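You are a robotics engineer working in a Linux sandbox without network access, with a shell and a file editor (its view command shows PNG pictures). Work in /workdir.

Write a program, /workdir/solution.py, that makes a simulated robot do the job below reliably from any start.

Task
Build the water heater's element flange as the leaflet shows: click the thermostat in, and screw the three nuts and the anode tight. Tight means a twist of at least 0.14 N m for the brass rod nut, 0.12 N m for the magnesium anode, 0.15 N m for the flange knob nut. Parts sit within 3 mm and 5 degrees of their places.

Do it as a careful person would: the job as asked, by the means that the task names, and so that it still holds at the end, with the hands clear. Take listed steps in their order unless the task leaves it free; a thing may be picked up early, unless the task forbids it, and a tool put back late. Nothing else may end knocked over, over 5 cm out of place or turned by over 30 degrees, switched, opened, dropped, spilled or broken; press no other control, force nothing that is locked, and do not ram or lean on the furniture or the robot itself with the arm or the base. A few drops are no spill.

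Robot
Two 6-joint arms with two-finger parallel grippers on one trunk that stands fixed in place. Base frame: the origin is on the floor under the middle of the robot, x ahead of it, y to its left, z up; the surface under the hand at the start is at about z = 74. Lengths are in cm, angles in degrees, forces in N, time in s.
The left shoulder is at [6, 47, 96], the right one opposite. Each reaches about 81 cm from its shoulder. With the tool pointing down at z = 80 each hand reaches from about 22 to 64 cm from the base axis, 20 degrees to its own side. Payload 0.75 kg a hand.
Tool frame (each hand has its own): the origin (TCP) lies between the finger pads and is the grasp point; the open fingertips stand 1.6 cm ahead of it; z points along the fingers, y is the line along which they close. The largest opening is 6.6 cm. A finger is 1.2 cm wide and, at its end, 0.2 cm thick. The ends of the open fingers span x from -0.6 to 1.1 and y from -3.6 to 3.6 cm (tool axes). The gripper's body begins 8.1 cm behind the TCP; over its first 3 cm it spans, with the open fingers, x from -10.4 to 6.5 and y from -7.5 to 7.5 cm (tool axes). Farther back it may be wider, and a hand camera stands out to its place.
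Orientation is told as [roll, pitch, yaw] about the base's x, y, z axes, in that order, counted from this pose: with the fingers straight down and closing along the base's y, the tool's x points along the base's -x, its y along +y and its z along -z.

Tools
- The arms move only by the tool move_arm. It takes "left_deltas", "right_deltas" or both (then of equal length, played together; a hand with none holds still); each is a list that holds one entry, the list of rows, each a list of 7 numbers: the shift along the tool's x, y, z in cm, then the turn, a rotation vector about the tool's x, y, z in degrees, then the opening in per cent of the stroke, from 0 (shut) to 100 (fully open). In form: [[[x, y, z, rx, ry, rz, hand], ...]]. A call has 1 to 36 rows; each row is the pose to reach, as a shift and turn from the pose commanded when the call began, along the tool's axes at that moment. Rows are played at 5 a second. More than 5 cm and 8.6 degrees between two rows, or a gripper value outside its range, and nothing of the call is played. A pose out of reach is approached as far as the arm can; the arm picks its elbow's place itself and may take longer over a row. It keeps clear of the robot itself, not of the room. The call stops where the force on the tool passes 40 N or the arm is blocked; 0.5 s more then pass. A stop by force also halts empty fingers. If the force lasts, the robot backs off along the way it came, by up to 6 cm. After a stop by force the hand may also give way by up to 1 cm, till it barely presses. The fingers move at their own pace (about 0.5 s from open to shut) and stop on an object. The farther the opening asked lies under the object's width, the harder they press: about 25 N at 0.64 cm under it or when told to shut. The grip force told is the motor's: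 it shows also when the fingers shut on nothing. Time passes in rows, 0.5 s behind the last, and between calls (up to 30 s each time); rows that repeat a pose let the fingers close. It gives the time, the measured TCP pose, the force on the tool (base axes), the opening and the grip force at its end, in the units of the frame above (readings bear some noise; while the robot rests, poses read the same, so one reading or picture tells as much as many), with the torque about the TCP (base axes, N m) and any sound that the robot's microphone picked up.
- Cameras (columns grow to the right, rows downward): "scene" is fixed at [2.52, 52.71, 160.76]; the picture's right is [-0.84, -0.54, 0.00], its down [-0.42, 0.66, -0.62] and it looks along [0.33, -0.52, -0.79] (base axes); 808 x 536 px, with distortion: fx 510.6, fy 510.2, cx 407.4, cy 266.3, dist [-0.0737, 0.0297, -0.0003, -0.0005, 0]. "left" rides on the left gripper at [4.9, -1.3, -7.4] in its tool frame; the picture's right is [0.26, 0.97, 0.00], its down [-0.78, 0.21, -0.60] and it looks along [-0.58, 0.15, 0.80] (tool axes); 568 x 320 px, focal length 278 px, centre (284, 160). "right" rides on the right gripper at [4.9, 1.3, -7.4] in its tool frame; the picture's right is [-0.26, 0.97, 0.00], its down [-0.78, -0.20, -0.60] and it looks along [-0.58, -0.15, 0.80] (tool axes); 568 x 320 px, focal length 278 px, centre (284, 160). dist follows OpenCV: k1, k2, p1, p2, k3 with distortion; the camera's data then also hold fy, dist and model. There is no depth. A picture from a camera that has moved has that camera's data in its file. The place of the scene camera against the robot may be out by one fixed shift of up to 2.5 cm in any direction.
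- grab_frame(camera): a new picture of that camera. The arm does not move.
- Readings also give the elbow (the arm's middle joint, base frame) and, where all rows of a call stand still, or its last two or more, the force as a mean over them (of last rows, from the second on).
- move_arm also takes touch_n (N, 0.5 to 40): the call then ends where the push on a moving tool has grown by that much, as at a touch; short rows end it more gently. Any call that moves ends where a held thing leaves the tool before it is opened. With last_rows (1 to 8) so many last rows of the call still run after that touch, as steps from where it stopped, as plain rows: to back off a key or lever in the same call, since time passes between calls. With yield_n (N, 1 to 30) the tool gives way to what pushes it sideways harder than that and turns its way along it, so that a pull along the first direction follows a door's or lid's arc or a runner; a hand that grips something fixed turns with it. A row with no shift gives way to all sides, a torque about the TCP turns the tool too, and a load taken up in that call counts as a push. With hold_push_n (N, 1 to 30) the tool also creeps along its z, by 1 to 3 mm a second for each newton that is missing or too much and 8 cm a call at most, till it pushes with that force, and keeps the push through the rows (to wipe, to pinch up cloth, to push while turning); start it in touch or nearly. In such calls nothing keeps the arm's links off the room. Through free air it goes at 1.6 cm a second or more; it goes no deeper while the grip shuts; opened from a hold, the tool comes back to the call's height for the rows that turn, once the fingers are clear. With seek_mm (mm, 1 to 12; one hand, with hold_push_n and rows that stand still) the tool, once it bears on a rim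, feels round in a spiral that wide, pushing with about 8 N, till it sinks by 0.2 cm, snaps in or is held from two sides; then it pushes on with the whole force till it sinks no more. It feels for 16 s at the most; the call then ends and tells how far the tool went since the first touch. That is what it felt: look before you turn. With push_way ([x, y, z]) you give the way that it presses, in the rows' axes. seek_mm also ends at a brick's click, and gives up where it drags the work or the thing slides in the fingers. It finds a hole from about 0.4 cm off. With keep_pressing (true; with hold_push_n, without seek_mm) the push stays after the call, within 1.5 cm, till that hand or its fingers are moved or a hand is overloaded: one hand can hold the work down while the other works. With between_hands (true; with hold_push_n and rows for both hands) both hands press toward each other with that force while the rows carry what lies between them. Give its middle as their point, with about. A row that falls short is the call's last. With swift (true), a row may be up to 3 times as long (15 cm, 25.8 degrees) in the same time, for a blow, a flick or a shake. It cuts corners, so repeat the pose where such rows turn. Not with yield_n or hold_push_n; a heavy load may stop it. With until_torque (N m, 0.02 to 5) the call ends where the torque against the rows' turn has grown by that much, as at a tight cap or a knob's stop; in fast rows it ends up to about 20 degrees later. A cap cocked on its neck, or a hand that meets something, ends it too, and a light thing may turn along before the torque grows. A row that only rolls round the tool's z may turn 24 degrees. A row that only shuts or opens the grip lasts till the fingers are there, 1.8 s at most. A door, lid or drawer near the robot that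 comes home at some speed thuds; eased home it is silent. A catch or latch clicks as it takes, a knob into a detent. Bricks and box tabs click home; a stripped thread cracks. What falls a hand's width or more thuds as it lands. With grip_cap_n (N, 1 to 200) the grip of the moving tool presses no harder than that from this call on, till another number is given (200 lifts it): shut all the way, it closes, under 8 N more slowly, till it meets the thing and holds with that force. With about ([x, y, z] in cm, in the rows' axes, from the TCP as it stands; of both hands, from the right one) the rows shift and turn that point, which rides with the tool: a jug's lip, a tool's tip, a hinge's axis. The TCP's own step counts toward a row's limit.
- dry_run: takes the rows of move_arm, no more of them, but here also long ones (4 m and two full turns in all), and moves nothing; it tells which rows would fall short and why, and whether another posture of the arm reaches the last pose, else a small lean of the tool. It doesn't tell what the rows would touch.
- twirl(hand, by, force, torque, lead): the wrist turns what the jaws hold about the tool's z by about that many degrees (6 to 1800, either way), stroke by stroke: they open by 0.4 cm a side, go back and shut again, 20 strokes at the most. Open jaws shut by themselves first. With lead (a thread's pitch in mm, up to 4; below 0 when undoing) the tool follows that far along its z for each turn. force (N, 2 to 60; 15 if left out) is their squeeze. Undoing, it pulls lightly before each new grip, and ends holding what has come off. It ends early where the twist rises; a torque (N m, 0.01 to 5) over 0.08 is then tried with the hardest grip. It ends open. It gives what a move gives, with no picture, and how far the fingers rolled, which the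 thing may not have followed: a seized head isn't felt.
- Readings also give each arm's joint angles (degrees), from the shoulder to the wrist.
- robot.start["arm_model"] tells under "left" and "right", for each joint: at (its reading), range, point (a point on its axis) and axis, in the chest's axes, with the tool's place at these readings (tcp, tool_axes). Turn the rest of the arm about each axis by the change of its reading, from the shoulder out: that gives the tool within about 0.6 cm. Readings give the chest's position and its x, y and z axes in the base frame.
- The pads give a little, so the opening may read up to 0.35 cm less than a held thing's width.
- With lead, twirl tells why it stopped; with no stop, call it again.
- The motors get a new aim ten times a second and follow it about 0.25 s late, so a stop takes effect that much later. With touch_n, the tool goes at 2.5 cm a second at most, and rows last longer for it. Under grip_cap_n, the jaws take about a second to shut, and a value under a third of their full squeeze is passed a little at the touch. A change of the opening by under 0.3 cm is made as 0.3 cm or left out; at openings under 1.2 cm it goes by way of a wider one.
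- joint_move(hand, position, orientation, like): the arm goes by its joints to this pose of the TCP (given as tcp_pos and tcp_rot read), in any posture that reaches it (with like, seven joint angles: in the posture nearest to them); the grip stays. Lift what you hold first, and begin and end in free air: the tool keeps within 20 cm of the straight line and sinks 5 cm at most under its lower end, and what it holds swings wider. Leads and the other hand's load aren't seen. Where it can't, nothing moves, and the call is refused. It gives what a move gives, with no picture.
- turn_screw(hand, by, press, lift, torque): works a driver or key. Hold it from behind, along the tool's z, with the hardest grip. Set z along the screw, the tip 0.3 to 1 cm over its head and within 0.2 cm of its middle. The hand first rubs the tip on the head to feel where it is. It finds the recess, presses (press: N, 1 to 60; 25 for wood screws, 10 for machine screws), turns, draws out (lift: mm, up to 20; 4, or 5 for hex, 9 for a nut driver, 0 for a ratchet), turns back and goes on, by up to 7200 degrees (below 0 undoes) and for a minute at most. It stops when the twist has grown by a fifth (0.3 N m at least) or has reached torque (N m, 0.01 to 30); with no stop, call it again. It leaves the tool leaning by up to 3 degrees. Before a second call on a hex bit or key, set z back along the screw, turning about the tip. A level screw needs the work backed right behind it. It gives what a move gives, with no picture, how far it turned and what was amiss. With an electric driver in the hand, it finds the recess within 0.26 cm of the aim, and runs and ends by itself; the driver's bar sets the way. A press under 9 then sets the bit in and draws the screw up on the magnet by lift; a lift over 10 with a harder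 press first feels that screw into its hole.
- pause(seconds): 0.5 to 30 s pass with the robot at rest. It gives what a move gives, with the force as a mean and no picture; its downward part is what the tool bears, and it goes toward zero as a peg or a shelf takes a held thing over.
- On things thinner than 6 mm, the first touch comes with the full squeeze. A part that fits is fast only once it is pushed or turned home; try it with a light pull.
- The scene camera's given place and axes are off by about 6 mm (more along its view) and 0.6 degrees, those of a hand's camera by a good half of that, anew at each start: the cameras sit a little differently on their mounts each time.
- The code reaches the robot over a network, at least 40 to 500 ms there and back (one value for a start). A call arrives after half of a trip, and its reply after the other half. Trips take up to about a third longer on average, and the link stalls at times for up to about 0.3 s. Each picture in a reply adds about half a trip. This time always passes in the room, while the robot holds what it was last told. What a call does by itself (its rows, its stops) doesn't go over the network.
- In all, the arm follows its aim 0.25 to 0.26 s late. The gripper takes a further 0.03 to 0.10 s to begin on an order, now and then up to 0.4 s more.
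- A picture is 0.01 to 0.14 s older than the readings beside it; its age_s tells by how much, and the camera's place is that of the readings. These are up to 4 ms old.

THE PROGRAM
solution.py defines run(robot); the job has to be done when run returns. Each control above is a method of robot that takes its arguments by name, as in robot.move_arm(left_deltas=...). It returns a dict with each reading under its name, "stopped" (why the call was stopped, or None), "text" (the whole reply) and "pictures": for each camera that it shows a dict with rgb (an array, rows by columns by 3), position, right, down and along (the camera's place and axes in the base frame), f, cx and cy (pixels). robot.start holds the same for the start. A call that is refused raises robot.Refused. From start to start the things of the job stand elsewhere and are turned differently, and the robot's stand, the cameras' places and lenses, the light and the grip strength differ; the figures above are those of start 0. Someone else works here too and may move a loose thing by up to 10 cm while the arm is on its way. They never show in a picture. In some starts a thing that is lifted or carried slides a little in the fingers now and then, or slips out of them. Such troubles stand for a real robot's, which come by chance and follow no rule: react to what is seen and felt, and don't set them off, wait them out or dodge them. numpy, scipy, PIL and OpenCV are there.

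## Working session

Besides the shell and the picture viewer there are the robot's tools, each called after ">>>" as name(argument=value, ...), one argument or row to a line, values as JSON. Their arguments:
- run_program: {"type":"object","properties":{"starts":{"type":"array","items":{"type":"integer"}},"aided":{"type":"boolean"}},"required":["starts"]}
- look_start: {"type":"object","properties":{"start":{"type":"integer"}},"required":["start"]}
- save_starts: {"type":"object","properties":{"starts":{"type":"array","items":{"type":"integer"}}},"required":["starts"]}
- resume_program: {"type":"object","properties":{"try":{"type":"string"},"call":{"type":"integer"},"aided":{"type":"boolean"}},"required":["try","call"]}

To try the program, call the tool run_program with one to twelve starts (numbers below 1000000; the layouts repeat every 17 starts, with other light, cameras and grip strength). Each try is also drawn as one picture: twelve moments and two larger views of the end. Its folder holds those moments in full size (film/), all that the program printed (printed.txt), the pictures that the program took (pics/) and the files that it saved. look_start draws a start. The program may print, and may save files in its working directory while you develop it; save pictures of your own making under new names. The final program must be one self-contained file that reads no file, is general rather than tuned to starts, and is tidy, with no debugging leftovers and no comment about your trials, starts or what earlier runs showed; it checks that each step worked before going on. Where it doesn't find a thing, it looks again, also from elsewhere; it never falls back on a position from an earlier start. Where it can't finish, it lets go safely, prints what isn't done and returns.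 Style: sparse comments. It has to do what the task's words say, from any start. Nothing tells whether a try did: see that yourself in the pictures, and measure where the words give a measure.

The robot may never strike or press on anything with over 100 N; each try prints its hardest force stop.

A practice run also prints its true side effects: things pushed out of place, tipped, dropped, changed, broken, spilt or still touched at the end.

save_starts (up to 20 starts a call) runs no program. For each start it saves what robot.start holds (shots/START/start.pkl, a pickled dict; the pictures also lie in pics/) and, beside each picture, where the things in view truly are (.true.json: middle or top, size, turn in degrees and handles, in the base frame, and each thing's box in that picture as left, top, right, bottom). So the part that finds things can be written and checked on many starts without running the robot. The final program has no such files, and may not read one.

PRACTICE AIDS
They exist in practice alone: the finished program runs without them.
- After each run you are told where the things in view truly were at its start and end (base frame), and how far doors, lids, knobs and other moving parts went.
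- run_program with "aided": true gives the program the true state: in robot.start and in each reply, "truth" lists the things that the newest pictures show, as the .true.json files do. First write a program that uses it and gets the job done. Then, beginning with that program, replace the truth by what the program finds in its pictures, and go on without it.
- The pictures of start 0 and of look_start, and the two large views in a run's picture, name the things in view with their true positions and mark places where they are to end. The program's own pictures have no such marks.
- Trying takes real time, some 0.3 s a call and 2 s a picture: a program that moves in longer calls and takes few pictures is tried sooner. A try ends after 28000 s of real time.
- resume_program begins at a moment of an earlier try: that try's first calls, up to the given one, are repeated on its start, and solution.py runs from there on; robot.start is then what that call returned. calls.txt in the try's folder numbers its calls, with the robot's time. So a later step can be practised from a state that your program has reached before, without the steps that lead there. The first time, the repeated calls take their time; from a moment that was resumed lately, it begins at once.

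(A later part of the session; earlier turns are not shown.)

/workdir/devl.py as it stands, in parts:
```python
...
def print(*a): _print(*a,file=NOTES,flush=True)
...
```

```bash
cd /workdir && cat src/40_cell.py src/50_grasp.py
```

```text
# ---------------------------------------------------------------- the work cell

REST = vec(-10, -40, 135, 0, 80, 0)
CLEAR_SIGHT = vec(-0.69, -0.12, 0.71)  # from the right camera, just past the fingertips


def moved(balls, pose):
    return np.c_[pose(balls[:, :3]), balls[:, 3]]


class Cell:
    """Both arms and all that stands round them: moves clear of things and looks at them."""

    def __init__(self, robot):
        self.robot, self.sounds = robot, []
        self.arms = [Arm(robot, side, self.sounds) for side in SIDES]
        self.carrier = Part("carrier", Pose())
        self.carrier.seated = self.carrier.datum = True
        self.parts = [self.carrier]
        self.mishaps, self.leaflet_span = [], [-32, 32]
        # One Kalman filter holds the errors of both arms and the carrier's shift and turn.
        self.errors = np.zeros(39)
        self.doubt = np.diag(np.r_[self.arms[0].spread, self.arms[1].spread, 2.5, 2.5, 2] ** 2)
        self.set_origin(Pose([48, 0, BOARD_HEIGHT]))

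    @property
    def clicked(self):
        """Whether the thermostat was last heard to snap in, not to pop out."""
        heard = " ".join(self.sounds)
        return heard.rfind("snap") > heard.rfind("pop")

    def calibrate(self, errors):
        base = self.origin.nudged(np.r_[errors[36:38], 0, 0, 0, errors[38]])
        for arm, own in zip(self.arms, (errors[:18], errors[18:36])):
            arm.base = base
            arm.calibrate(own)

    def loosen(self, shift):
        """The carrier stands free and may have crept."""
        self.doubt[36:, 36:] += np.diag(vec(shift, shift, 6 * shift) ** 2)

    def follow_carrier(self, before):
        """Books the creep since the errors were as before on the carrier, so that the frame stays with the board."""
        crept = self.arms[0].base
        self.errors[36:] = before[36:]
        self.calibrate(self.errors)
        for part in self.parts:
            if part.seated and part.kind not in HOLDERS.values():
                part.put(self.arms[0].base.inv @ crept @ part.pose)

    def set_origin(self, origin):
        self.origin = origin
        self.calibrate(self.errors)
        self.furnish()

    def furnish(self):
        self.platform_edge = 17.7 - self.arms[0].base.p[0]
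        table = slab(-30, 60, -80, 80, -9, TABLE)
        platform = slab(self.platform_edge - 60, self.platform_edge, -70, 70, 2.5, 8.5)
        leaflet = [slab(17.5 + 0.3 * z, 40, *self.leaflet_span, z, z + 6) for z in range(-1, 26, 6)]
        walls = [slab(-60, 60, 66, 80, -9, 90), slab(-60, 60, -80, -66, -9, 90)]
        self.room = np.array([BOARD, table, platform, *leaflet, *walls])
        self.platform = Node(Pose(), solids=[Solid(*platform[:2], *platform[6:], platform[2:4])])

    def loose(self, kind=None):
        return [part for part in self.parts if not part.seated and not part.parent and kind in (None, part.kind)]

    def with_riders(self, part):
        return [part] + [other for other in self.parts if other.parent is part]

    def besides(self, things):
        return [part for part in self.parts if part not in things]

    def mishaps_near(self, part):
        return sum(np.linalg.norm(place - part.middle) < 3 for place in self.mishaps)

    def other(self, arm):
        return self.arms[arm is self.arms[0]]

    def arm_balls(self, arm, q, hand):
        _, elbow, wrist, tool = arm.links(q + arm.errors[:6])
        limbs = np.r_[np.linspace(elbow / 3, elbow, 4), np.linspace(elbow, wrist, 8)[1:]]
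        return moved(np.r_[moved(hand, tool), np.c_[limbs, np.full(len(limbs), 3.6)]], arm.stand)

    def gaps(self, arm, path, opening=None, ignore=(), loaded=True):
        """For each joint position, the distance of each ball of the arm (and its load) from the things."""
        hand = hand_balls(arm.grip if opening is None else opening, arm.sign)
        if loaded and arm.held:
            hand = np.r_[arm.held.balls(arm.held.local), hand]
        balls = np.concatenate([self.arm_balls(arm, q, hand) for q in path])
        gaps = bulk_gap(self.room, balls)
        for part in self.parts:
            if part is not arm.held and part not in ignore:
                gaps = np.minimum(gaps, part.gap(balls))
        return gaps.reshape(len(path), -1)

    def apart(self, arm, path, theirs=None):
        """For each joint position, the distance from the other arm at all of its positions."""
        other = self.other(arm)
        hand, their_hand = hand_balls(FULL_OPENING, arm.sign)[::2], hand_balls(FULL_OPENING, other.sign)[::2]
        mine = np.concatenate([self.arm_balls(arm, q, hand) for q in path])
        theirs = np.concatenate([self.arm_balls(other, q, their_hand) for q in theirs or [other.aim]])
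        return ((cdist(mine[:, :3], theirs[:, :3]) - theirs[:, 3]).min(1) - mine[:, 3]).reshape(len(path), -1).min(1) - 2

    def is_free(self, arm, a, b, margin):
        """Whether the way from a to b keeps a margin from all things, as far as its ends allow."""
        n = int(np.abs(b - a).max() / 2.2) + 3
        path, gain = np.linspace(a, b, n), 0.15 * margin * np.arange(n)[:, None]
        gaps = np.c_[self.gaps(arm, path), self.apart(arm, path)]
        ends = np.minimum(gaps[0] + gain, gaps[-1] + gain[::-1])
        return (gaps >= np.minimum(ends - 0.2 * np.abs(ends) - 0.1, margin)).all()

    def route(self, arm, goal, margin=2.0):
        """Corners of a way to a joint position, over or round whatever is there."""
        def detours(q):
            tool, retreats = arm.tool_at(q), ((5, 0), (2, 6), (12, 0), (12, 7), (22, 2), (24, 9))
            poses = [tool.shifted(rise * UP - back * tool.R[:, 2]) for rise, back in retreats]
            found = [np.clip(arm.solve(pose), JOINT_LOW, JOINT_HIGH) for pose in poses]
            return [q] + [v for v in found if np.abs(v - q).max() < 75 and self.gaps(arm, [v]).min() > 0.75 * margin]

        if self.is_free(arm, arm.aim, goal, margin):
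            return [goal]
        outs = [v for v in detours(arm.aim) if self.is_free(arm, arm.aim, v, margin)]
        ins = [v for v in detours(goal) if self.is_free(arm, v, goal, margin)]
        middles = [[], *[[v] for v in (REST, (REST + goal) / 2 - [0, 15, 0, 0, 0, 0], REST + [35, 0, -20, 0, 10, 0])]]
        routes = [[arm.aim, a, *m, b, goal] for a in outs for b in ins for m in middles[:1 if arm.held else 4]]
        routes.sort(key=lambda r: np.linalg.norm(np.diff(r, axis=0) * [1, 1, 1, 0.3, 0.3, 0.2], axis=1).sum())
        for route in routes:
            if all(self.is_free(arm, a, b, margin) for a, b in zip(route[1:-2], route[2:-1])):
                return [q for a, b in zip(route[:-2], route[1:-1]) if np.abs(b - a).max() > 0.01 for q in (b, b)] + [goal]

    def make_way(self, arm, path):
        other = self.other(arm)
        if not other.held and self.apart(arm, path).min() < 1.5:
            self.travel(other, REST)

    def travel(self, arm, goal, grip=None):
        other = self.other(arm)
        if goal is not REST:
            self.make_way(arm, [goal])
        route = self.route(arm, goal)
        if route is None and not other.held and (goal is not REST or self.route(other, REST)):
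            self.travel(other, REST)
            route = self.route(arm, goal)
        route = route or self.route(arm, goal, 0.7)
        if route is None:
            raise Trouble(f"no free way for the {arm.side} arm")
        if np.abs(goal - arm.aim).max() > 0.01:
            arm.play(route, pace=2.5 if arm.held else 3.5)
        if grip not in (None, arm.grip) and not arm.held:
            arm.squeeze(grip)

    def view_pose(self, arm, point, heading, tilt, distance):
        R = tool_turn(heading, tilt)
        return Pose(point - R @ (unit(CLEAR_SIGHT * [1, arm.sign, 1]) * distance + arm.eye.p), R)

    def hand_node(self, arm):
        return Node(arm.tool, screens=hand_screens(arm.opening))

    def snap(self, arm):
        """A picture with its camera placed by the arm's model."""
        picture = self.robot.grab_frame(camera=arm.side)["pictures"][arm.side]
        arm.read_camera(picture)
        view = View(picture, Node(arm.tool @ arm.eye))
        view.arm, view.q, view.opening = arm, arm.q, arm.opening
        view.screens = [Node(arm.eye.inv, parent=view.node, screens=hand_screens(arm.opening)), self.hand_node(self.other(arm))]
        return view

    def camera_model(self, view):
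        """Pose of the view's camera by the arm's model, and its change with each of the arm's errors."""
        arm, J = view.arm, np.zeros((6, 39))
        pose = arm.tool_at(view.q) @ arm.eye
        for k in [*(np.arange(18) + 18 * self.arms.index(arm)), 36, 37, 38]:
            self.calibrate(self.errors + 0.01 * np.eye(39)[k])
            J[:, k] = pose.step_to(arm.tool_at(view.q) @ arm.eye) / 0.01
        self.calibrate(self.errors)
        return pose, J

    def learn_from(self, view, reach=0):
        """Fits the camera to the seated parts and takes the result into the arm's model."""
        pose, J = self.camera_model(view)
        spread = J @ self.doubt @ J.T + np.diag(vec(0.035, 0.035, 0.035, 0.1, 0.1, 0.1) ** 2)
        node, things = view.node, [part for part in self.parts if part.datum]
        screens = self.besides(things)
        node.local, node.prior, node.info = pose, pose, np.linalg.inv(spread)
        if reach:
            swing_camera(view, things, screens, reach)
        hits, share = refine([view], things, screens, (10, 8, 6, 4, 3, 2) if reach else (5, 3, 2, 2))
        miss = pose.step_to(node.pose)
        locked = hits > (60 if reach else 20) and share > 0.55 and miss @ node.info @ miss < 60
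        if locked:
            gain = self.doubt @ J.T @ node.info
            self.doubt = self.doubt - gain @ (spread - node.cov) @ gain.T
            self.errors = self.errors + gain @ miss
            self.calibrate(self.errors)
        else:
            node.local = pose
        node.info = None
        view.score = hits, share, miss  # DEBUG
        return locked

    def look(self, arm):
        view = self.snap(arm)
        for reach in (0, 12, 40):
            if self.learn_from(view, reach):
                break
        return view

    def fit(self, part, views, sigma, reaches=(10, 7, 5, 3, 2)):
        """Moves the part onto its outline in the views; gives count and share of the edges found."""
        lever, things = np.eye(6), self.with_riders(part)
        if part.parent:
            lever[:3, 3:] = np.radians(np.cross(part.pose.p - part.parent.tool(PAD), np.eye(3)))
        part.put(part.pose, part.parent)
        part.info = np.linalg.inv(lever @ np.diag(np.square(sigma)) @ lever.T)
        found = refine(views, things, self.besides(things), reaches)
        part.info = None
        return found

    def in_sight(self, arm, q, points, ignore):
        """The share of the points that the arm's camera would see from q."""
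        eye, hidden = (arm.tool_at(q) @ arm.eye).p, np.zeros(len(points), bool)
        for node in self.besides(ignore) + [self.platform, self.hand_node(self.other(arm))]:
            back = node.pose.inv
            hidden |= np.any([crossed(planes, back(eye), back(points)) for planes in node.screens], 0)
        return 1 - hidden.mean()

    def find_view(self, arm, part, pose, point, heading, tilt, distance, theirs=None):
        """Joint position near the wished view of a point from which the part, at a pose, shows well."""
        skin, best = pose(part.skin), (np.inf, None)
        reach = np.linalg.norm(skin - point, axis=1)
        marks = skin[reach <= max(np.median(reach), 7)]
        wishes = itertools.product((0, 12, -12, 25, -25, 40, -40, 60, -60), (0, 8, -8, 16, -16, 25, -25, 35, -35),
                                   (0, 2.5, 5, 9, 14))
        for cost, dh, dt, dd in sorted((abs(dh) / 12 + abs(dt) / 12 + dd / 2.5, dh, dt, dd) for dh, dt, dd in wishes):
            q = arm.solve(self.view_pose(arm, point, heading + dh, tilt + dt, distance + dd))
            if cost < best[0] and arm.slack(q) > 3 and self.gaps(arm, [q], FULL_OPENING).min() > 1.5:
                cost += 12 * (1 - self.in_sight(arm, q, marks, self.with_riders(part)))
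                if cost < best[0] and (not theirs or self.apart(arm, [q], theirs)[0] > 1.6):
                    best = cost, q
        if best[1] is None:
            raise Trouble(f"the {arm.side} camera cannot get a view of the {part.kind}")
        return best[1]


# ---------------------------------------------------------------- choosing grips

PAD = vec(0.3, 0, 1.0)  # the spot of the finger that is set on a part
HEADINGS = range(-180, 180, 10)
# For each kind: its width, the heights to hold it at and the tilts of the tool, the best first.
HOLDS = {"thermostat": (2.6, [1.8], (36, 30, 43, 50, 56)), "block": (4.6, [1.35, 2.0], (42, 35, 48, 53, 26, 15, 5)),
         "nut": (2.45, [1.15], (40, 32, 48, 55, 22, 10)), "knob": (2.55, [1.7, 2.2], (42, 34, 50, 57, 24, 10)),
         "flange": (5.3, [12.4], (82, 75, 90, 68, 60, 50, 35, 20, 5)), "gasket": (0.95, [1.35], (42, 48, 53, 35, 25)),
         "anode": (2.1, [17.2], (40, 48, 32, 56, 24))}
SYMMETRY = {"thermostat": 360, "flange": 360, "block": 45}  # the least turn that leaves a part the same
ROLLERS = {"block": 1.3, "knob": 1.3, "nut": 0.85}  # what may lie on its side, with the middle of its rim


class Grip:
    """A way to hold a part: the tool's pose in the part's frame, and the part's width there."""

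    def __init__(self, heading, tilt, spot, width, cost):
        R = tool_turn(heading, tilt)
        self.pose = Pose(spot - R @ PAD, R)
        self.heading, self.tilt, self.width, self.cost = heading, tilt, width, cost
        self.opening = min(FULL_OPENING, width + (1.1 if width < 1.5 else 1.5))

    def holds(self, arm):
        return abs(arm.opening + 0.1 - self.width) < 0.45


@functools.lru_cache
def grips(kind):
    """Families of grips that differ in their heading alone."""
    width, heights, tilts = HOLDS[kind]
    axis, asides = ROD if kind == "flange" else vec(0, 0), (5.12, -5.12) if kind == "gasket" else (0,)
    headings, widths = ((0, 90, 180, -90), (2.6, 2, 2.6, 2)) if kind == "thermostat" else (HEADINGS, [width] * 36)
    holds = [(height, tilt, 0.06 * i + 0.03 * j) for i, height in enumerate(heights) for j, tilt in enumerate(tilts)]
    if kind in ROLLERS:
        holds += [(ROLLERS[kind], tilt, 0.25) for tilt in (70, 90, 110, 122, 135)]
    skew = 0.12 * np.abs(np.sin(np.radians(headings))) * (kind == "flange")
    families = [[Grip(h, tilt, rot_z(h) @ [0, aside, height] + [*axis, 0], w, cost + extra)
                 for h, w, extra in zip(headings, widths, skew)] for height, tilt, cost in holds for aside in asides]
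    if kind == "flange":
        flange, hand = Part(kind, Pose()), hand_balls(FULL_OPENING, 1)
        families = [[grip for grip in family
                     if min(flange.gap(moved(hand, tool)).min() for tool in (grip.pose, backed(grip.pose))) > 0.45]
                    for family in families]
    return [family for family in families if family]


def backed(tool):
    return tool.shifted(0.8 * UP - 3.5 * tool.R[:, 2])


def roominess(cell, arm, part, poses, opening):
    """About 1 where the hand has room and reach to spare at all the poses, below 0 where it has none."""
    path = np.array([arm.solve(pose) for pose in poses])
    slack = arm.slack(path)
    if slack < 0 or np.abs(np.diff(path, axis=0)).max(initial=0) > 60:
        return -1.0
    gaps = cell.gaps(arm, path, opening, [part], loaded=False)
    hand = hand_balls(opening, arm.sign)
    wanted = np.full(gaps.shape[1], 1.5)
    wanted[:len(hand)] = np.clip(0.15 + 0.11 * (np.linalg.norm(hand[:, :3] - [0, 0, 1.7], axis=1) - opening / 2), 0.25, 1.2)
    # Under a load, the friction of a nearly straight arm reads as a force that stops it.
    bent = (path[:, 2].min() - 50) / 30 if part.kind == "flange" else 1.0
    return min((gaps / wanted).min() * 1.3 - 0.3, 0.4 + slack / 30, bent, 1.0) - np.abs(path[0, 3::2]).sum() / 1500


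class Access:
    """How well each grip serves to lift a part by rise from a pose, or to lower it there."""

    def __init__(self, cell, part, pose, rise=None):
        self.cell, self.part, self.pose, self.known = cell, part, pose, {}
        self.rise = rise or (6.5 if part.kind == "anode" else 3.0)
        # The lift slants away from what overhangs the part: the robot's platform, or the flange in its place.
        skin = pose(part.skin)
        self.lift = vec(np.clip(cell.platform_edge + 2.2 - skin[:, 0].min(), 0, 1.8), 0, self.rise)
        for roof in cell.parts:
            if roof.kind == "flange" and roof.seated and skin[:, 2].max() < SHOULDER_TOP:
                outward = (skin - roof.pose.p) * [1, 1, 0]
                self.lift += unit(outward.mean(0)) * np.clip(3 * (roof.radius + 0.4 - np.linalg.norm(outward, axis=1).min()), 0, 5)

    def rate(self, arm, grip):
        tool = self.pose @ grip.pose
        poses = [backed(tool), tool.shifted(0.9 * UP), tool, tool.shifted(self.lift / 2), tool.shifted(self.lift)]
        # The anode's pose tells by its yaw from where to hold it, so that the other hand's camera can see it.
        askew = abs(grip.heading) / 150 * (self.part.kind == "anode")
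        return roominess(self.cell, arm, self.part, poses, grip.opening) - grip.cost - askew

    def ratings(self, arm, family):
        if (arm, family[0]) not in self.known:
            self.known[arm, family[0]] = vec(*[self.rate(arm, grip) for grip in family])
        return self.known[arm, family[0]]


def carrying(arm, grip, start, end):
    """Above 1 where the shoulder lifts the flange with ease, and it stays about upright on its way."""
    a, b = (arm.solve(access.pose.shifted(access.lift) @ grip.pose) for access in (start, end))
    weight, lever = arm.weight(a)
    lean = max((arm.tool_at(q) @ grip.pose.inv).lean for q in np.linspace(a, b, 7))
    return min((SHOULDER_TORQUE - weight[1] - FLANGE_WEIGHT * lever[1]) / 0.8, 1.3 - lean / 20)


class Plan:
    """The best arm and grip to carry a part from one pose to another."""

    def __init__(self, start, end, least=0.0):
        self.score, self.part, self.start, self.arm, self.entry = least, start.part, start, None, 0.0
        for arm, family in itertools.product(start.cell.arms, grips(self.part.kind)):
            if 1 - family[0].cost <= self.score or any(access.ratings(arm, family).max() <= self.score
                                                       for access in sorted((start, end), key=lambda a: -len(a.known))):
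                continue
            takes, puts = start.ratings(arm, family), end.ratings(arm, family)
            if self.part.kind == "flange":
                takes = vec(*[min(take, carrying(arm, grip, start, end)) if min(take, put) > self.score else -1
                              for grip, take, put in zip(family, takes, puts)])
            headings = vec(*[grip.heading for grip in family])
            turns = headings - headings[:, None]
            odd = wrap(turns, SYMMETRY.get(self.part.kind, 10))
            scores = np.where(np.abs(odd) <= 5, np.minimum(takes[:, None], puts), -1)
            i, j = np.unravel_index((scores + 0.01 * (takes[:, None] + puts)).argmax(), scores.shape)
            if scores[i, j] > self.score:
                self.score, self.arm, self.grip = scores[i, j], arm, family[i]
                self.goal = end.pose @ Pose(R=rot_z(turns[i, j] - odd[i, j]))


def free_places(cell, part, goal):
    """Places on the board with room round them, those that lie best between the part and its goal first."""
    others, places, chosen = cell.besides([part]), [], []
    for x, y in itertools.product(np.arange(-18 + part.radius, 13 - part.radius, 2), np.arange(-36, 37, 2)):
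        balls = part.balls(Pose([x, y, 0]))
        room = min(other.gap(balls).min() for other in others)
        if room > 1.5 and not any(Part(part.kind, Pose([x, y, 0])).clashes(other) for other in others):
            detour = np.hypot(x - part.middle[0], y - part.middle[1]) + 1.5 * np.hypot(x - goal.p[0], y - goal.p[1])
            places.append((detour + x - 4 * min(room, 5), x, y))
    for _, x, y in sorted(places):
        if all(np.hypot(x - u, y - v) > 5 for u, v, _ in chosen):
            chosen.append(vec(x, y, 0))
    return chosen[:12]


def stopover(cell, start, end, least):
    """A move to a place on the board from which the part has a better way to its goal, or None."""
    part, best = start.part, None
    turns = [rot_z(yaw) for yaw in range(0, 360, 30)]
    if SYMMETRY.get(part.kind) != 360:
        turns = turns[:1] + [R @ rot_y(90) for R in turns if part.pose.lean > 60]
    for place in free_places(cell, part, end.pose):
        for R in turns:
            middle = Access(cell, part, resting(part, place, R))
            first = Plan(start, middle, least)
            second = first.arm and Plan(middle, end, least)
            if second and second.arm:
                best, least = first, min(first.score, second.score)
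        if least > 0.55:
            break
    return best
```

```bash
cd /workdir && head -c 1500 runs/037_start134/calls.txt; echo; wc -l runs/037_start134/calls.txt; ls runs/037_start134; cat mont.py; ls runs/037_start134/pics | head -20
```

```text
1 0.8 s joint_move
2 1.8 s move_arm
3 5.2 s move_arm
4 5.2 s grab_frame
5 6.2 s joint_move
6 7.2 s move_arm
7 10.6 s move_arm
8 10.7 s grab_frame
9 10.9 s grab_frame
10 17.4 s move_arm
11 17.4 s grab_frame
12 21.4 s move_arm
13 21.5 s grab_frame
14 25.8 s move_arm
15 25.9 s grab_frame
16 29.9 s move_arm
17 30.0 s grab_frame
18 34.4 s move_arm
19 34.5 s grab_frame
20 37.3 s move_arm
21 37.4 s grab_frame
22 39.9 s move_arm
23 40.0 s grab_frame
24 44.9 s move_arm
25 48.1 s move_arm
26 48.1 s grab_frame
27 52.0 s move_arm
28 52.0 s grab_frame
29 55.4 s move_arm
30 55.5 s grab_frame
31 59.5 s move_arm
32 59.6 s grab_frame
33 62.4 s move_arm
34 62.5 s grab_frame
35 64.8 s move_arm
36 64.9 s grab_frame
37 70.2 s move_arm
38 72.0 s move_arm
39 72.0 s grab_frame
40 78.9 s move_arm
41 80.1 s move_arm
42 80.2 s grab_frame
43 81.9 s move_arm
44 83.2 s move_arm
45 84.4 s move_arm
46 86.0 s move_arm
47 86.1 s grab_frame
48 94.4 s move_arm
49 96.1 s move_arm
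50 96.1 s grab_frame
51 97.5 s move_arm
52 98.9 s move_arm
53 99.9 s move_arm
54 101.1 s move_arm
55 103.1 s move_arm
56 107.4 s move_arm
57 108.6 s move_arm
58 108.7 s grab_frame
59 115.8 s move_arm
60 117.0 s move_arm
61 117.1 s grab_frame
62 118.8 s move_arm
63 120.2 s move_arm
64 121.4 s move_arm
65 123.0 s move_arm
66 123.1 s grab_frame
67 131.6 s move_arm
68 133.4 s move_arm
69 137.9 s move_arm
70 138.1 s grab_frame
71 138.2 s grab_frame
72 139.8 s move_arm
73 141.8 s move_arm
74 143.8 s move_arm
75 145.8 s move_arm
76 145.9 s gra
345 runs/037_start134/calls.txt
calls.txt
film
film.png
pics
printed.txt
solution.py
import sys,glob,cv2,numpy as np,os
d,a,b=sys.argv[1],int(sys.argv[2]),int(sys.argv[3]); side=sys.argv[4] if len(sys.argv)>4 else ''
fs=[f for f in sorted(glob.glob(d+'/pics/*%s.png'%side)) if a<=int(os.path.basename(f)[:3])<=b]
ims=[]
for f in fs[:20]:
    im=cv2.imread(f)
    if 'scene' not in f: im=np.ascontiguousarray(im[::-1,::-1])
    im=cv2.resize(im,(426,240),interpolation=cv2.INTER_AREA); cv2.putText(im,os.path.basename(f)[:-4],(150,16),0,0.55,(0,255,255),2); ims.append(im)
while len(ims)%4: ims.append(0*ims[0])
cv2.imwrite('tmp/a.png',np.vstack([np.hstack(ims[i:i+4]) for i in range(0,len(ims),4)])); print(len(fs))
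000_left.json
000_left.png
000_right.json
000_right.png
000_scene.json
000_scene.png
005_left.json
005_left.png
010_right.json
010_right.png
011_scene.json
011_scene.png
014_left.json
014_left.png
016_left.json
016_left.png
019_left.json
019_left.png
021_left.json
021_left.png
```

```bash
cd /workdir && sed -n 76,260p runs/037_start134/calls.txt | tr '\n' ';' ; python mont.py runs/037_start134 156 239
```

```text
76 145.9 s grab_frame;77 146.0 s grab_frame;78 147.7 s move_arm;79 148.9 s move_arm;80 149.0 s grab_frame;81 149.1 s grab_frame;82 151.0 s move_arm;83 151.1 s grab_frame;84 151.2 s grab_frame;85 152.9 s move_arm;86 154.9 s move_arm;87 155.0 s grab_frame;88 155.1 s grab_frame;89 156.8 s move_arm;90 158.0 s move_arm;91 158.1 s grab_frame;92 158.3 s grab_frame;93 159.6 s move_arm;94 160.7 s move_arm;95 161.9 s move_arm;96 163.1 s move_arm;97 164.8 s move_arm;98 165.8 s move_arm;99 167.1 s move_arm;100 167.9 s joint_move;101 169.1 s move_arm;102 170.6 s move_arm;103 170.7 s grab_frame;104 170.8 s grab_frame;105 172.3 s move_arm;106 174.3 s move_arm;107 176.3 s move_arm;108 178.3 s move_arm;109 178.4 s grab_frame;110 178.5 s grab_frame;111 180.8 s move_arm;112 182.8 s move_arm;113 184.8 s move_arm;114 184.9 s grab_frame;115 185.1 s grab_frame;116 187.2 s move_arm;117 189.2 s move_arm;118 189.3 s grab_frame;119 189.4 s grab_frame;120 191.3 s move_arm;121 192.5 s move_arm;122 192.8 s grab_frame;123 192.9 s grab_frame;124 194.2 s move_arm;125 195.4 s move_arm;126 196.6 s move_arm;127 197.8 s move_arm;128 198.9 s move_arm;129 200.9 s move_arm;130 205.2 s move_arm;131 205.3 s grab_frame;132 210.1 s move_arm;133 211.3 s move_arm;134 211.3 s grab_frame;135 213.0 s move_arm;136 214.6 s move_arm;137 215.8 s move_arm;138 217.4 s move_arm;139 217.5 s grab_frame;140 223.8 s move_arm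;141 229.2 s move_arm;142 232.7 s move_arm;143 233.9 s move_arm;144 234.0 s grab_frame;145 234.1 s grab_frame;146 236.7 s move_arm;147 239.0 s move_arm;148 241.2 s move_arm;149 243.3 s move_arm;150 243.4 s grab_frame;151 243.6 s grab_frame;152 246.7 s move_arm;153 248.8 s move_arm;154 251.0 s move_arm;155 251.1 s grab_frame;156 251.2 s grab_frame;157 253.6 s move_arm;158 253.7 s grab_frame;159 253.8 s grab_frame;160 256.2 s move_arm;161 256.3 s grab_frame;162 256.4 s grab_frame;163 258.5 s move_arm;164 260.6 s move_arm;165 262.8 s move_arm;166 265.0 s move_arm;167 265.1 s grab_frame;168 265.3 s grab_frame;169 267.6 s move_arm;170 267.7 s grab_frame;171 267.9 s grab_frame;172 272.6 s move_arm;173 273.6 s move_arm;174 276.9 s move_arm;175 278.0 s move_arm;176 279.1 s move_arm;177 279.2 s grab_frame;178 279.3 s grab_frame;179 281.9 s move_arm;180 283.9 s move_arm;181 286.1 s move_arm;182 288.3 s move_arm;183 288.3 s grab_frame;184 288.5 s grab_frame;185 291.3 s move_arm;186 293.3 s move_arm;187 295.3 s move_arm;188 297.5 s move_arm;189 297.6 s grab_frame;190 297.7 s grab_frame;191 300.4 s move_arm;192 300.4 s grab_frame;193 300.6 s grab_frame;194 303.3 s move_arm;195 303.4 s grab_frame;196 303.6 s grab_frame;197 306.2 s move_arm;198 308.4 s move_arm;199 310.6 s move_arm;200 312.8 s move_arm;201 312.9 s grab_frame;202 313.0 s grab_frame;203 315.5 s move_arm;204 315.5 s grab_frame;205 315.7 s grab_frame;206 320.6 s move_arm;207 321.6 s move_arm;208 324.8 s move_arm;209 325.9 s joint_move;210 330.3 s move_arm;211 330.4 s grab_frame;212 332.7 s move_arm;213 333.9 s move_arm;214 334.9 s move_arm;215 335.9 s move_arm;216 337.1 s move_arm;217 339.8 s move_arm;218 343.4 s move_arm;219 344.6 s move_arm;220 344.7 s grab_frame;221 350.6 s move_arm;222 351.6 s move_arm;223 351.6 s grab_frame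;224 353.4 s move_arm;225 354.8 s move_arm;226 356.5 s move_arm;227 358.1 s move_arm;228 358.1 s grab_frame;229 364.0 s move_arm;230 365.2 s move_arm;231 365.3 s grab_frame;232 365.4 s grab_frame;233 367.2 s move_arm;234 369.4 s move_arm;235 371.8 s move_arm;236 374.0 s move_arm;237 374.2 s grab_frame;238 374.3 s grab_frame;239 376.7 s move_arm;240 378.9 s move_arm;241 381.1 s move_arm;242 381.2 s grab_frame;243 381.3 s grab_frame;244 383.8 s move_arm;245 383.9 s grab_frame;246 384.0 s grab_frame;247 388.2 s move_arm;248 389.2 s move_arm;249 392.4 s move_arm;250 393.2 s joint_move;251 394.4 s move_arm;252 395.5 s move_arm;253 395.7 s grab_frame;254 395.8 s grab_frame;255 398.4 s move_arm;256 400.6 s move_arm;257 402.8 s move_arm;258 405.1 s move_arm;259 405.2 s grab_frame;260 405.4 s grab_frame;31
```

View /workdir/tmp/a.png

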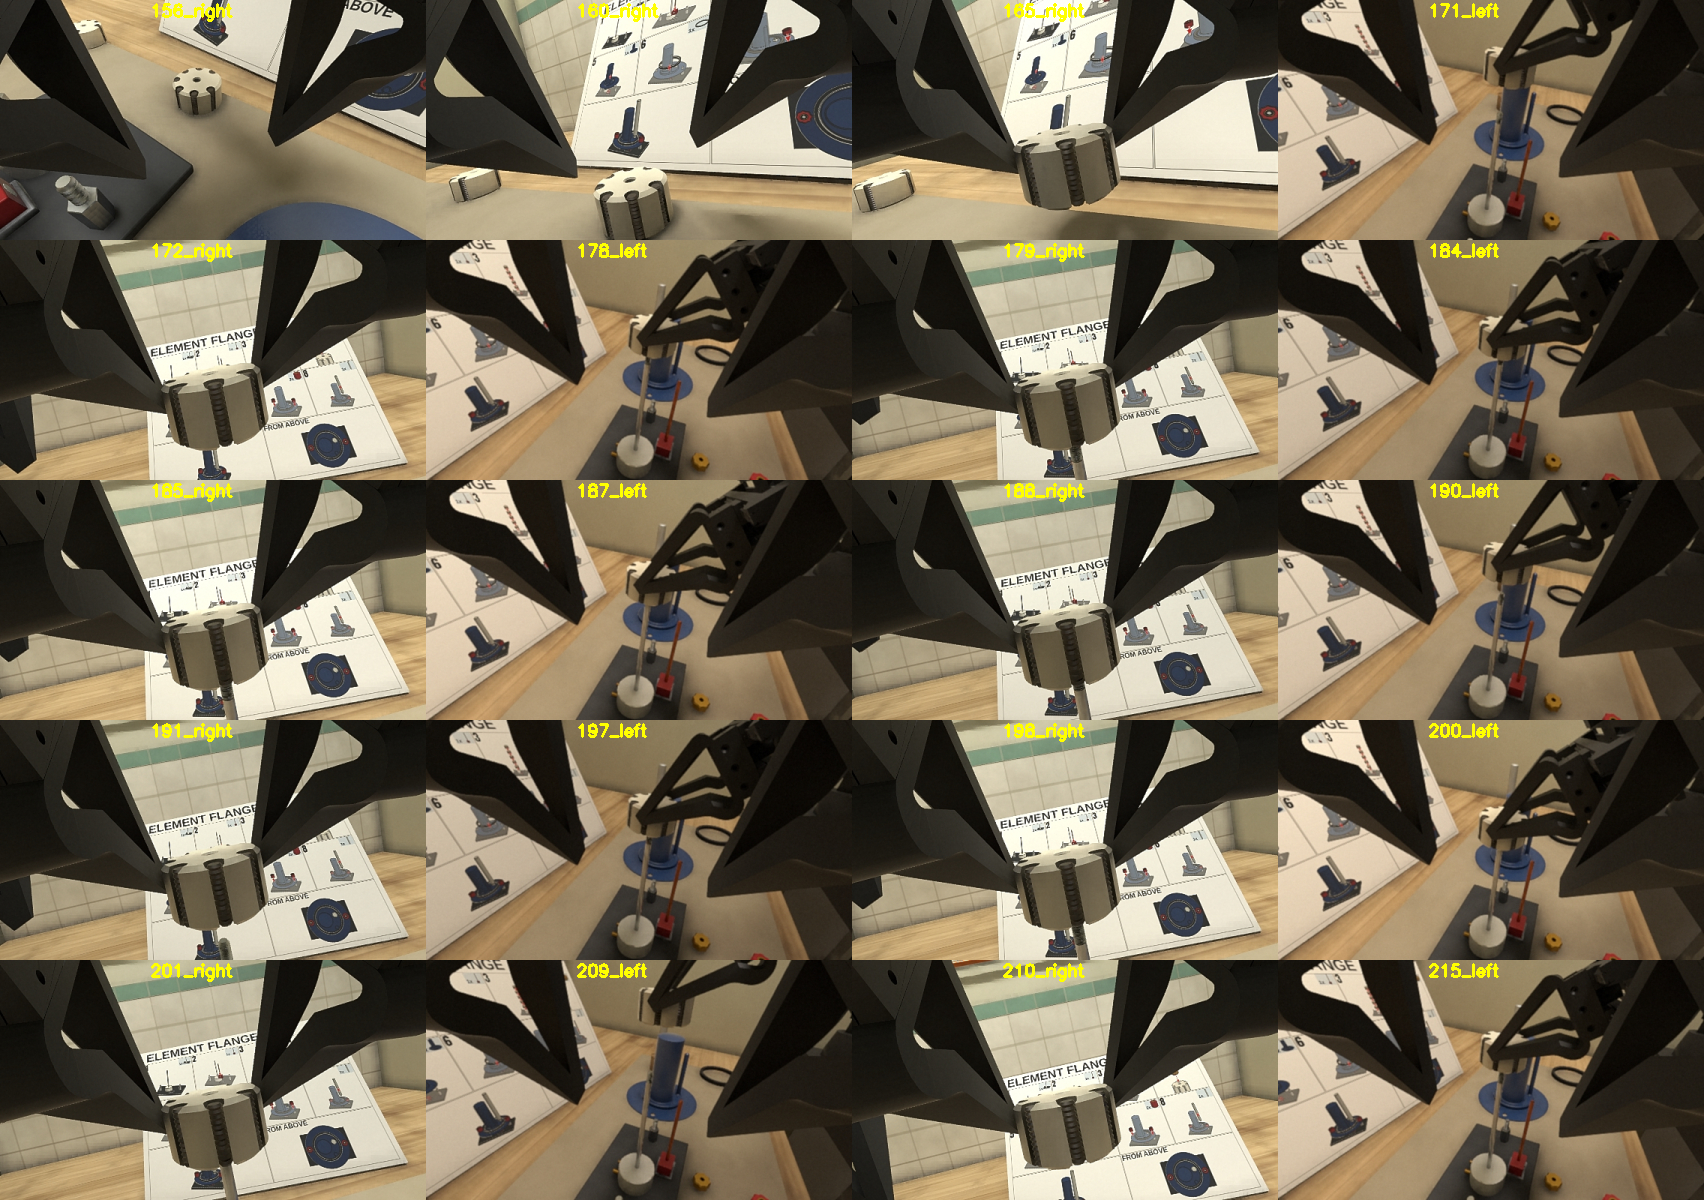

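```bash
cd /workdir && ls runs/037_start134/film; cat src/25_hand.py src/30_parts.py; cat runs/037_start134/pics/200_left.json
```

```text
00_0s.png
01_17s.png
02_48s.png
03_79s.png
04_107s.png
05_140s.png
06_187s.png
07_237s.png
08_295s.png
09_369s.png
10_457s.png
11_548s.png


# ---------------------------------------------------------------- the shape of the hand

# Cross sections of a finger in the tool frame: z, then its span in x and in y from the opening.
FINGER = np.array([(1.7, -0.2, 0.8, 0.0, 0.2), (-1.3, -1.25, 1.4, 0.25, 1.5), (-3.2, -1.9, 2.2, 0.4, 2.3),
                   (-5.6, -2.8, 2.9, 0.5, 2.7), (-8.0, -2.2, 2.2, 0.0, 2.7)])
BODY_BOXES = (((-2.2, 2.2), (-7.5, 7.5), (-10.6, -8.1)), ((-10.4, -2), (-2.2, 2.2), (-14.5, -9.3)),
              ((-3.5, 3), (-3.2, 3.2), (-24, -10)))


class FingerEdge:
    """A straight edge of a finger; it stands in for a solid when the camera is fitted to its hand."""
    tone, rims, hole, centre, z0, z1 = "dark", ["top"], True, vec(0, 0), 0, 0

    def __init__(self, a, b, outward):
        self.a, self.b, self.outward = a, b, outward

    def outline(self, eye, gap):
        n = int(np.linalg.norm(self.b - self.a) / gap)
        points = self.a + (self.b - self.a) * np.linspace(0.15, 0.85, n)[:, None]
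        return np.c_[points, np.tile(np.r_[unit(self.b - self.a), self.outward], (n, 1))]


def finger_edges(opening):
    edges = []
    for flip in (vec(1, 1, 1), vec(1, -1, 1)):
        a, b = vec(-0.21, opening / 2 + 0.03, 1.625) * flip, vec(0.79, opening / 2 + 0.07, 1.71) * flip
        edges += [FingerEdge(a, b, UP), FingerEdge(a, a + vec(-1.05, 0.285, -3) * flip, vec(-1, -1, 0) * flip),
                  FingerEdge(b, b + vec(0.47, 1.19, -2.5) * flip, vec(1, 1, 0) * flip)]
    return edges


def finger_corners(sections, opening, side):
    return [(x, side * (opening / 2 + y), z) for z, x0, x1, y0, y1 in sections for x in (x0, x1) for y in (y0, y1)]


def hand_screens(opening):
    """Convex pieces of the hand that block a camera's sight."""
    pieces = [finger_corners(FINGER[k:k + 2], opening, side) for k in range(3) for side in (1, -1)]
    pieces += [list(itertools.product(*box)) for box in BODY_BOXES]
    return [np.unique(ConvexHull(p).equations.round(4), axis=0) - [0, 0, 0, 0.1] for p in pieces]


def hand_balls(opening, sign):
    """Balls (x, y, z, radius) that fill the hand, fine at the fingertips."""
    balls = []
    for z in (1.6, 1.1, 0.6, 0.0, -0.7, -1.5, -2.4, -3.4, -4.5, -5.6, -7.0):
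        x0, x1, y0, y1 = (np.interp(-z, -FINGER[:, 0], column) for column in FINGER.T[1:])
        r = (y1 - y0) / 2
        for x in np.linspace(x0 + 0.8 * r, x1 - 0.8 * r, 3 if z > -1 else 4):
            balls += [(x, side * (opening / 2 + y0 + r), z, r) for side in (1, -1)]
    balls += [(x, y, -9.3, 1.5) for x in (-1.0, 1.0) for y in np.linspace(-6.4, 6.4, 8)]
    balls += [(-2.3, y, -9.6, 1.3) for y in np.linspace(-4.4, 4.4, 6)]
    balls += [(x, y, z, 1.4) for x, z in ((-4.8, -12.3), (-7.4, -11.9), (-9.3, -11), (-9.7, -12.6), (-7.5, -13.4))
              for y in (-0.9, 0.9)]
    balls += [(-0.3, 0, z, 3.2) for z in np.arange(-12, -23, -2.5)]
    return np.array(balls + [(5.8, 1.5 * sign, -8.6, 1.4), (3.6, 1.2 * sign, -9, 0.8)])


def fit_mount(arm, pictures):
    """Finds where the camera truly sits from the open fingers in its pictures; tells whether it did."""
    hand, fits = Node(Pose(), solids=finger_edges(arm.opening)), []
    for depth in (0, -0.5, 0.5, -1, 1):
        camera = Node(arm.told_mount, [0.3, 0.3, 0.6, 0.3, 0.3, 0.3])
        camera.nudge(np.r_[depth * camera.pose.R[:, 2], 0, 0, 0])
        views = [View(picture, camera) for picture in pictures]
        for view in views:
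            view.smooth = np.clip(view.smooth, 30, 70) * 2
        fits.append((refine(views, [hand], reaches=(22, 16, 10, 6, 4, 3, 2))[1], camera.pose))
    share, pose = max(fits, key=lambda fit: fit[0])
    arm.mount = pose if share > 0.7 else arm.told_mount
    return share > 0.7


# ---------------------------------------------------------------- the parts

# The frame of the work has its origin under the middle of the carrier, on the board.
BOARD_HEIGHT, TABLE = 74.9, -0.9
ROD, SOCKET, BOSS, STUDS = vec(0, 1.2), vec(-3.4, -2.0), vec(1.2, -3.1), (vec(0, 7), vec(0, -7))
PEDESTAL_TOP, ROD_TOP, SOCKET_TOP, SHOULDER_TOP, STUD_TOP = 3.6, 17.8, 1.5, 3.5, 5.4
BLOCK_HEIGHT, GASKET_SEAT, CUP_TOP = 2.6, 3.75, 4.5
FLANGE_WEIGHT, FLANGE_BALANCE = 6.5, vec(0, 0.35, 3)


def post(x, y, r, z0, z1, ring=0.0):
    return (x, y, 0, 0, ring, r, z0, z1)


def slab(x0, x1, y0, y1, z0, z1):
    return ((x0 + x1) / 2, (y0 + y1) / 2, (x1 - x0) / 2, (y1 - y0) / 2, 0, 0, z0, z1)


BOARD = vec(*slab(-21, 15, -45, 45, -9, 0))


def bulk_gap(bulk, balls):
    """Distance of each ball from the nearest of some posts, rings and slabs."""
    d = np.abs(balls[:, None, :2] - bulk[:, :2]) - bulk[:, 2:4]
    a = np.linalg.norm(np.maximum(d, 0), axis=-1) + np.minimum(d.max(-1), 0)
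    a = np.where(bulk[:, 4] > 0, np.abs(a - bulk[:, 4]), a) - bulk[:, 5]
    b = np.maximum(bulk[:, 6] - balls[:, 2:3], balls[:, 2:3] - bulk[:, 7])
    return (np.hypot(np.maximum(a, 0), np.maximum(b, 0)) + np.minimum(np.maximum(a, b), 0)).min(1) - balls[:, 3]


FACE = "top bottom side face"
# For each kind: the solids whose edges show, and the bulk that takes up room.
SHAPES = {
    "carrier": ([Solid(0, 0, 0, 0.76, (6, 9), "dark"), Solid(*ROD, 1, 3.4, 2.41, "light", FACE),
                 Solid(*ROD, 3.6, 17.6, 0.276, "any", "top side"),
                 *[Solid(*s, 1, 3.5, 0.8, "any", "side", 6) for s in STUDS],
                 *[Solid(*s, 3.5, 5.2, 0.27, "any", "top side") for s in STUDS],
                 Solid(*SOCKET, 1, 1.48, (1.3, 1.59), "light", "top face"),
                 Solid(*SOCKET, 1, 1.48, (0.99, 1.3), "dark", "top", hole=True)],
                [slab(-6, 6, -9, 9, 0, 1), post(*ROD, 2.45, 1, PEDESTAL_TOP), post(*ROD, 0.3, 1, ROD_TOP),
                 post(*SOCKET, 2, 1, 1.5), *[post(*s, 0.8, 1, 3.5) for s in STUDS],
                 *[post(*s, 0.3, 1, STUD_TOP) for s in STUDS]]),
    "block": ([Solid(0, 0, 0.1, 2.45, 2.3), Solid(0, 0, 0, BLOCK_HEIGHT, 0.4, "dark", "top bottom", hole=True)],
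              [post(0, 0, 2.3, 0, BLOCK_HEIGHT)]),
    "nut": ([Solid(0, 0, 0.37, 1.33, 1.15, "brass"), Solid(0, 0, 0, 0.35, 0.83, "brass", "bottom side"),
             Solid(0, 0, 0, 1.45, 0.28, "dark", "top bottom", hole=True)],
            [post(0, 0, 1.25, 0, 1.4)]),
    "knob": ([Solid(0, 0, 0.37, 2.33, 1.2, "red"), Solid(0, 0, 0, 0.3, 0.86, "brass"),
              Solid(0, 0, 2.3, 2.42, 0.65, "brass", "top face"), Solid(0, 0, 0, 2.45, 0.4, "dark", "top bottom", hole=True)],
             [post(0, 0, 1.3, 0, 2.4)]),
    "thermostat": ([Solid(0, 0, 0, 2.15, (0.98, 1.28), "red"), Solid(0, 0, 2.2, 12.4, 0.24, "red", "top side")],
                   [slab(-1, 1, -1.3, 1.3, 0, 2.2), post(0, 0, 0.25, 2.2, 12.5)]),
    "tray": ([Solid(0, 0, 0, 0.63, (1.74, 2.03), "any", FACE)], [slab(-1.75, 1.75, -2.05, 2.05, 0, 0.65)]),
    "flange": ([Solid(0, 0, 0.05, 0.25, 8.17, "blue"), Solid(0, 0, 0.3, 1.18, 4.53, "any", "top face"),
                Solid(*ROD, 1.2, 15.3, 2.64, "any", "top side"), Solid(*SOCKET, 1.2, 10.8, 0.54, "any", "side"),
                Solid(*BOSS, 1.2, 2.3, 0.815, "light", "top face", 6), Solid(*BOSS, 1.2, 2.3, 0.41, "dark", "top", hole=True),
                *[Solid(*s, 0, 0.25, 0.45, "any", "top", hole=True) for s in STUDS]],
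               [post(0, 0, 8.15, 0, 0.25), post(0, 0, 4.6, 0, 1.2), post(*ROD, 2.65, 0, 15.6), post(*SOCKET, 0.55, 0, 11.4),
                post(*BOSS, 0.82, 0, 2.3)]),
    "gasket": ([Solid(0, 0, 0, 1.2, 5.58, "dark")], [post(0, 0, 0.47, 0, 1.2, ring=5.13)]),
    "anode": ([Solid(0, 0, 1.0, 18.3, 1.05, "any", "bottom side"), Solid(0, 0, 18.2, 18.33, 1.05, "light", "top face"),
               Solid(0, 0, 18.2, 18.5, 0.9, "any", ""), Solid(0, 0, 0.05, 1.0, 0.33, "dark", "bottom side")],
              [post(0, 0, 1.05, 0, 18.5)]),
    "cup": ([Solid(0, 0, 0, 4.4, 2.3, "any", FACE)], [post(0, 0, 0.6, 0, CUP_TOP, ring=1.8)]),
}


class Grooves:
    """The straight lips of a block's eight dark grooves; they stand in for a solid."""
    tone, rims, hole, centre, z0, z1 = "dark", ["side"], True, vec(0, 0), 0.3, 2.2

    def outline(self, eye, gap):
        rows = []
        for middle, side in itertools.product(range(0, 360, 45), (-1, 1)):
            out, along, _ = rot_z(middle + 7 * side).T
            if unit((eye - 2.3 * out)[:2]) @ out[:2] > 0.35:
                rows += [np.r_[2.3 * out + z * UP, UP, side * along] for z in np.arange(self.z0, self.z1, gap)]
        return np.reshape(rows, (-1, 9))


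# A finer model of a block, for when its yaw is known.
GROOVED = [Solid(0, 0, 0.1, 2.35, 2.3, rims="bottom"), Solid(0, 0, 2.3, BLOCK_HEIGHT, 2.13, rims="top face"),
           SHAPES["block"][0][1], Grooves()]


class Part(Node):
    def __init__(self, kind, pose, parent=None):
        solids, bulk = SHAPES[kind]
        super().__init__(pose, parent=parent, solids=solids)
        self.kind, self.bulk = kind, np.array(bulk, float)
        self.seated = self.datum = False
        self.trust, self.distance = 0.0, np.inf  # how well and from how far it was last seen
        self.height = self.bulk[:, 7].max()
        self.radius = (np.linalg.norm(np.abs(self.bulk[:, :2]) + self.bulk[:, 2:4], axis=1) + self.bulk[:, 4:6].sum(1)).max()
        rings = []
        for x, y, hx, hy, ring, r, z0, z1 in self.bulk:
            reach = np.hypot(hx, hy) + ring + r
            a = np.linspace(0, 2 * np.pi, int(6 + 3 * reach), endpoint=False)
            for z in np.linspace(z0, z1, int(2 + (z1 - z0) / 3)):
                rings.append(np.c_[x + reach * np.cos(a), y + reach * np.sin(a), 0 * a + z])
        self.skin = np.concatenate(rings)

    def put(self, pose, parent=None):
        self.parent = parent
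        self.local = self.prior = self.local_of(pose)

    @property
    def middle(self):
        return self.pose([0, 0, self.height / 2])

    def balls(self, pose, girth=1.0):
        return np.c_[pose(self.skin * [girth, girth, 1]), np.zeros(len(self.skin))]

    def gap(self, balls):
        gaps = np.full(len(balls), 9.0)
        near = np.linalg.norm(balls[:, :3] - self.middle, axis=1) < np.hypot(self.radius, self.height / 2) + 4 + balls[:, 3]
        gaps[near] = bulk_gap(self.bulk, np.c_[self.pose.inv(balls[near, :3]), balls[near, 3]])
        return gaps

    def clashes(self, other):
        return other.gap(self.balls(self.pose.shifted(0.3 * UP), 0.6)).min() < -0.1
{"position": [44.6, 21.1, 101.63], "right": [0.9263, 0.3547, -0.1274], "down": [0.2732, -0.399, 0.8754], "along": [0.2597, -0.8456, -0.4665], "f": 277.5, "cx": 284.0, "cy": 160.0, "age_s": 0.037}
```

```bash
cd /workdir && cat > solution.py <<'EOF'
import numpy as np
def run(robot):
    s = robot.start
    print(s["text"])
    for cam in ("left", "right", "scene"):
        robot.grab_frame(camera=cam)
    r = robot.pause(seconds=0.5)
    print(r["text"])
EOF
cat runs/037_start144/printed.txt; cat runs/037_start144/calls.txt | sed -n 40,90p | tr '\n' ';'
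```

```text
Attempt 1: the right arm stopped: stopped in row 15 (right hand): the force on the tool passed its limit at 40 N (the readings are from after the stop); the commanded pose is now the measured one
Attempt 2: the right arm stopped: stopped in row 3 (right hand): the force on the tool passed its limit at 40 N (the readings are from after the stop); the commanded pose is now the measured one
Attempt 3: the right arm stopped: stopped in row 3 (right hand): the force on the tool passed its limit at 40 N (the readings are from after the stop); the commanded pose is now the measured one
Attempt 1: the left arm stopped: stopped in row 5 (left hand): the held thing left the tool; the commanded pose is now the measured one
Attempt 2: the left arm stopped: stopped in row 7 (left hand): the held thing left the tool; the commanded pose is now the measured one
The element flange is built.
40 79.2 s move_arm;41 80.4 s move_arm;42 80.5 s grab_frame;43 82.2 s move_arm;44 83.8 s move_arm;45 85.0 s move_arm;46 87.2 s move_arm;47 87.3 s grab_frame;48 93.3 s move_arm;49 97.5 s move_arm;50 98.5 s move_arm;51 99.5 s move_arm;52 100.5 s move_arm;53 101.9 s joint_move;54 103.0 s move_arm;55 104.1 s move_arm;56 105.2 s move_arm;57 106.2 s move_arm;58 107.6 s joint_move;59 108.7 s move_arm;60 109.7 s move_arm;61 110.7 s move_arm;62 113.2 s move_arm;63 114.7 s joint_move;64 116.1 s move_arm;65 116.2 s grab_frame;66 116.4 s grab_frame;67 117.9 s move_arm;68 120.1 s move_arm;69 122.3 s move_arm;70 124.5 s move_arm;71 124.6 s grab_frame;72 124.8 s grab_frame;73 126.5 s move_arm;74 128.7 s move_arm;75 130.9 s move_arm;76 133.1 s move_arm;77 133.2 s grab_frame;78 133.4 s grab_frame;79 135.2 s move_arm;80 137.3 s move_arm;81 139.6 s move_arm;82 141.8 s move_arm;83 141.8 s grab_frame;84 142.0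 s grab_frame;85 143.8 s move_arm;86 144.9 s move_arm;87 145.0 s grab_frame;88 145.2 s grab_frame;89 146.5 s move_arm;90 147.7 s move_arm;
```

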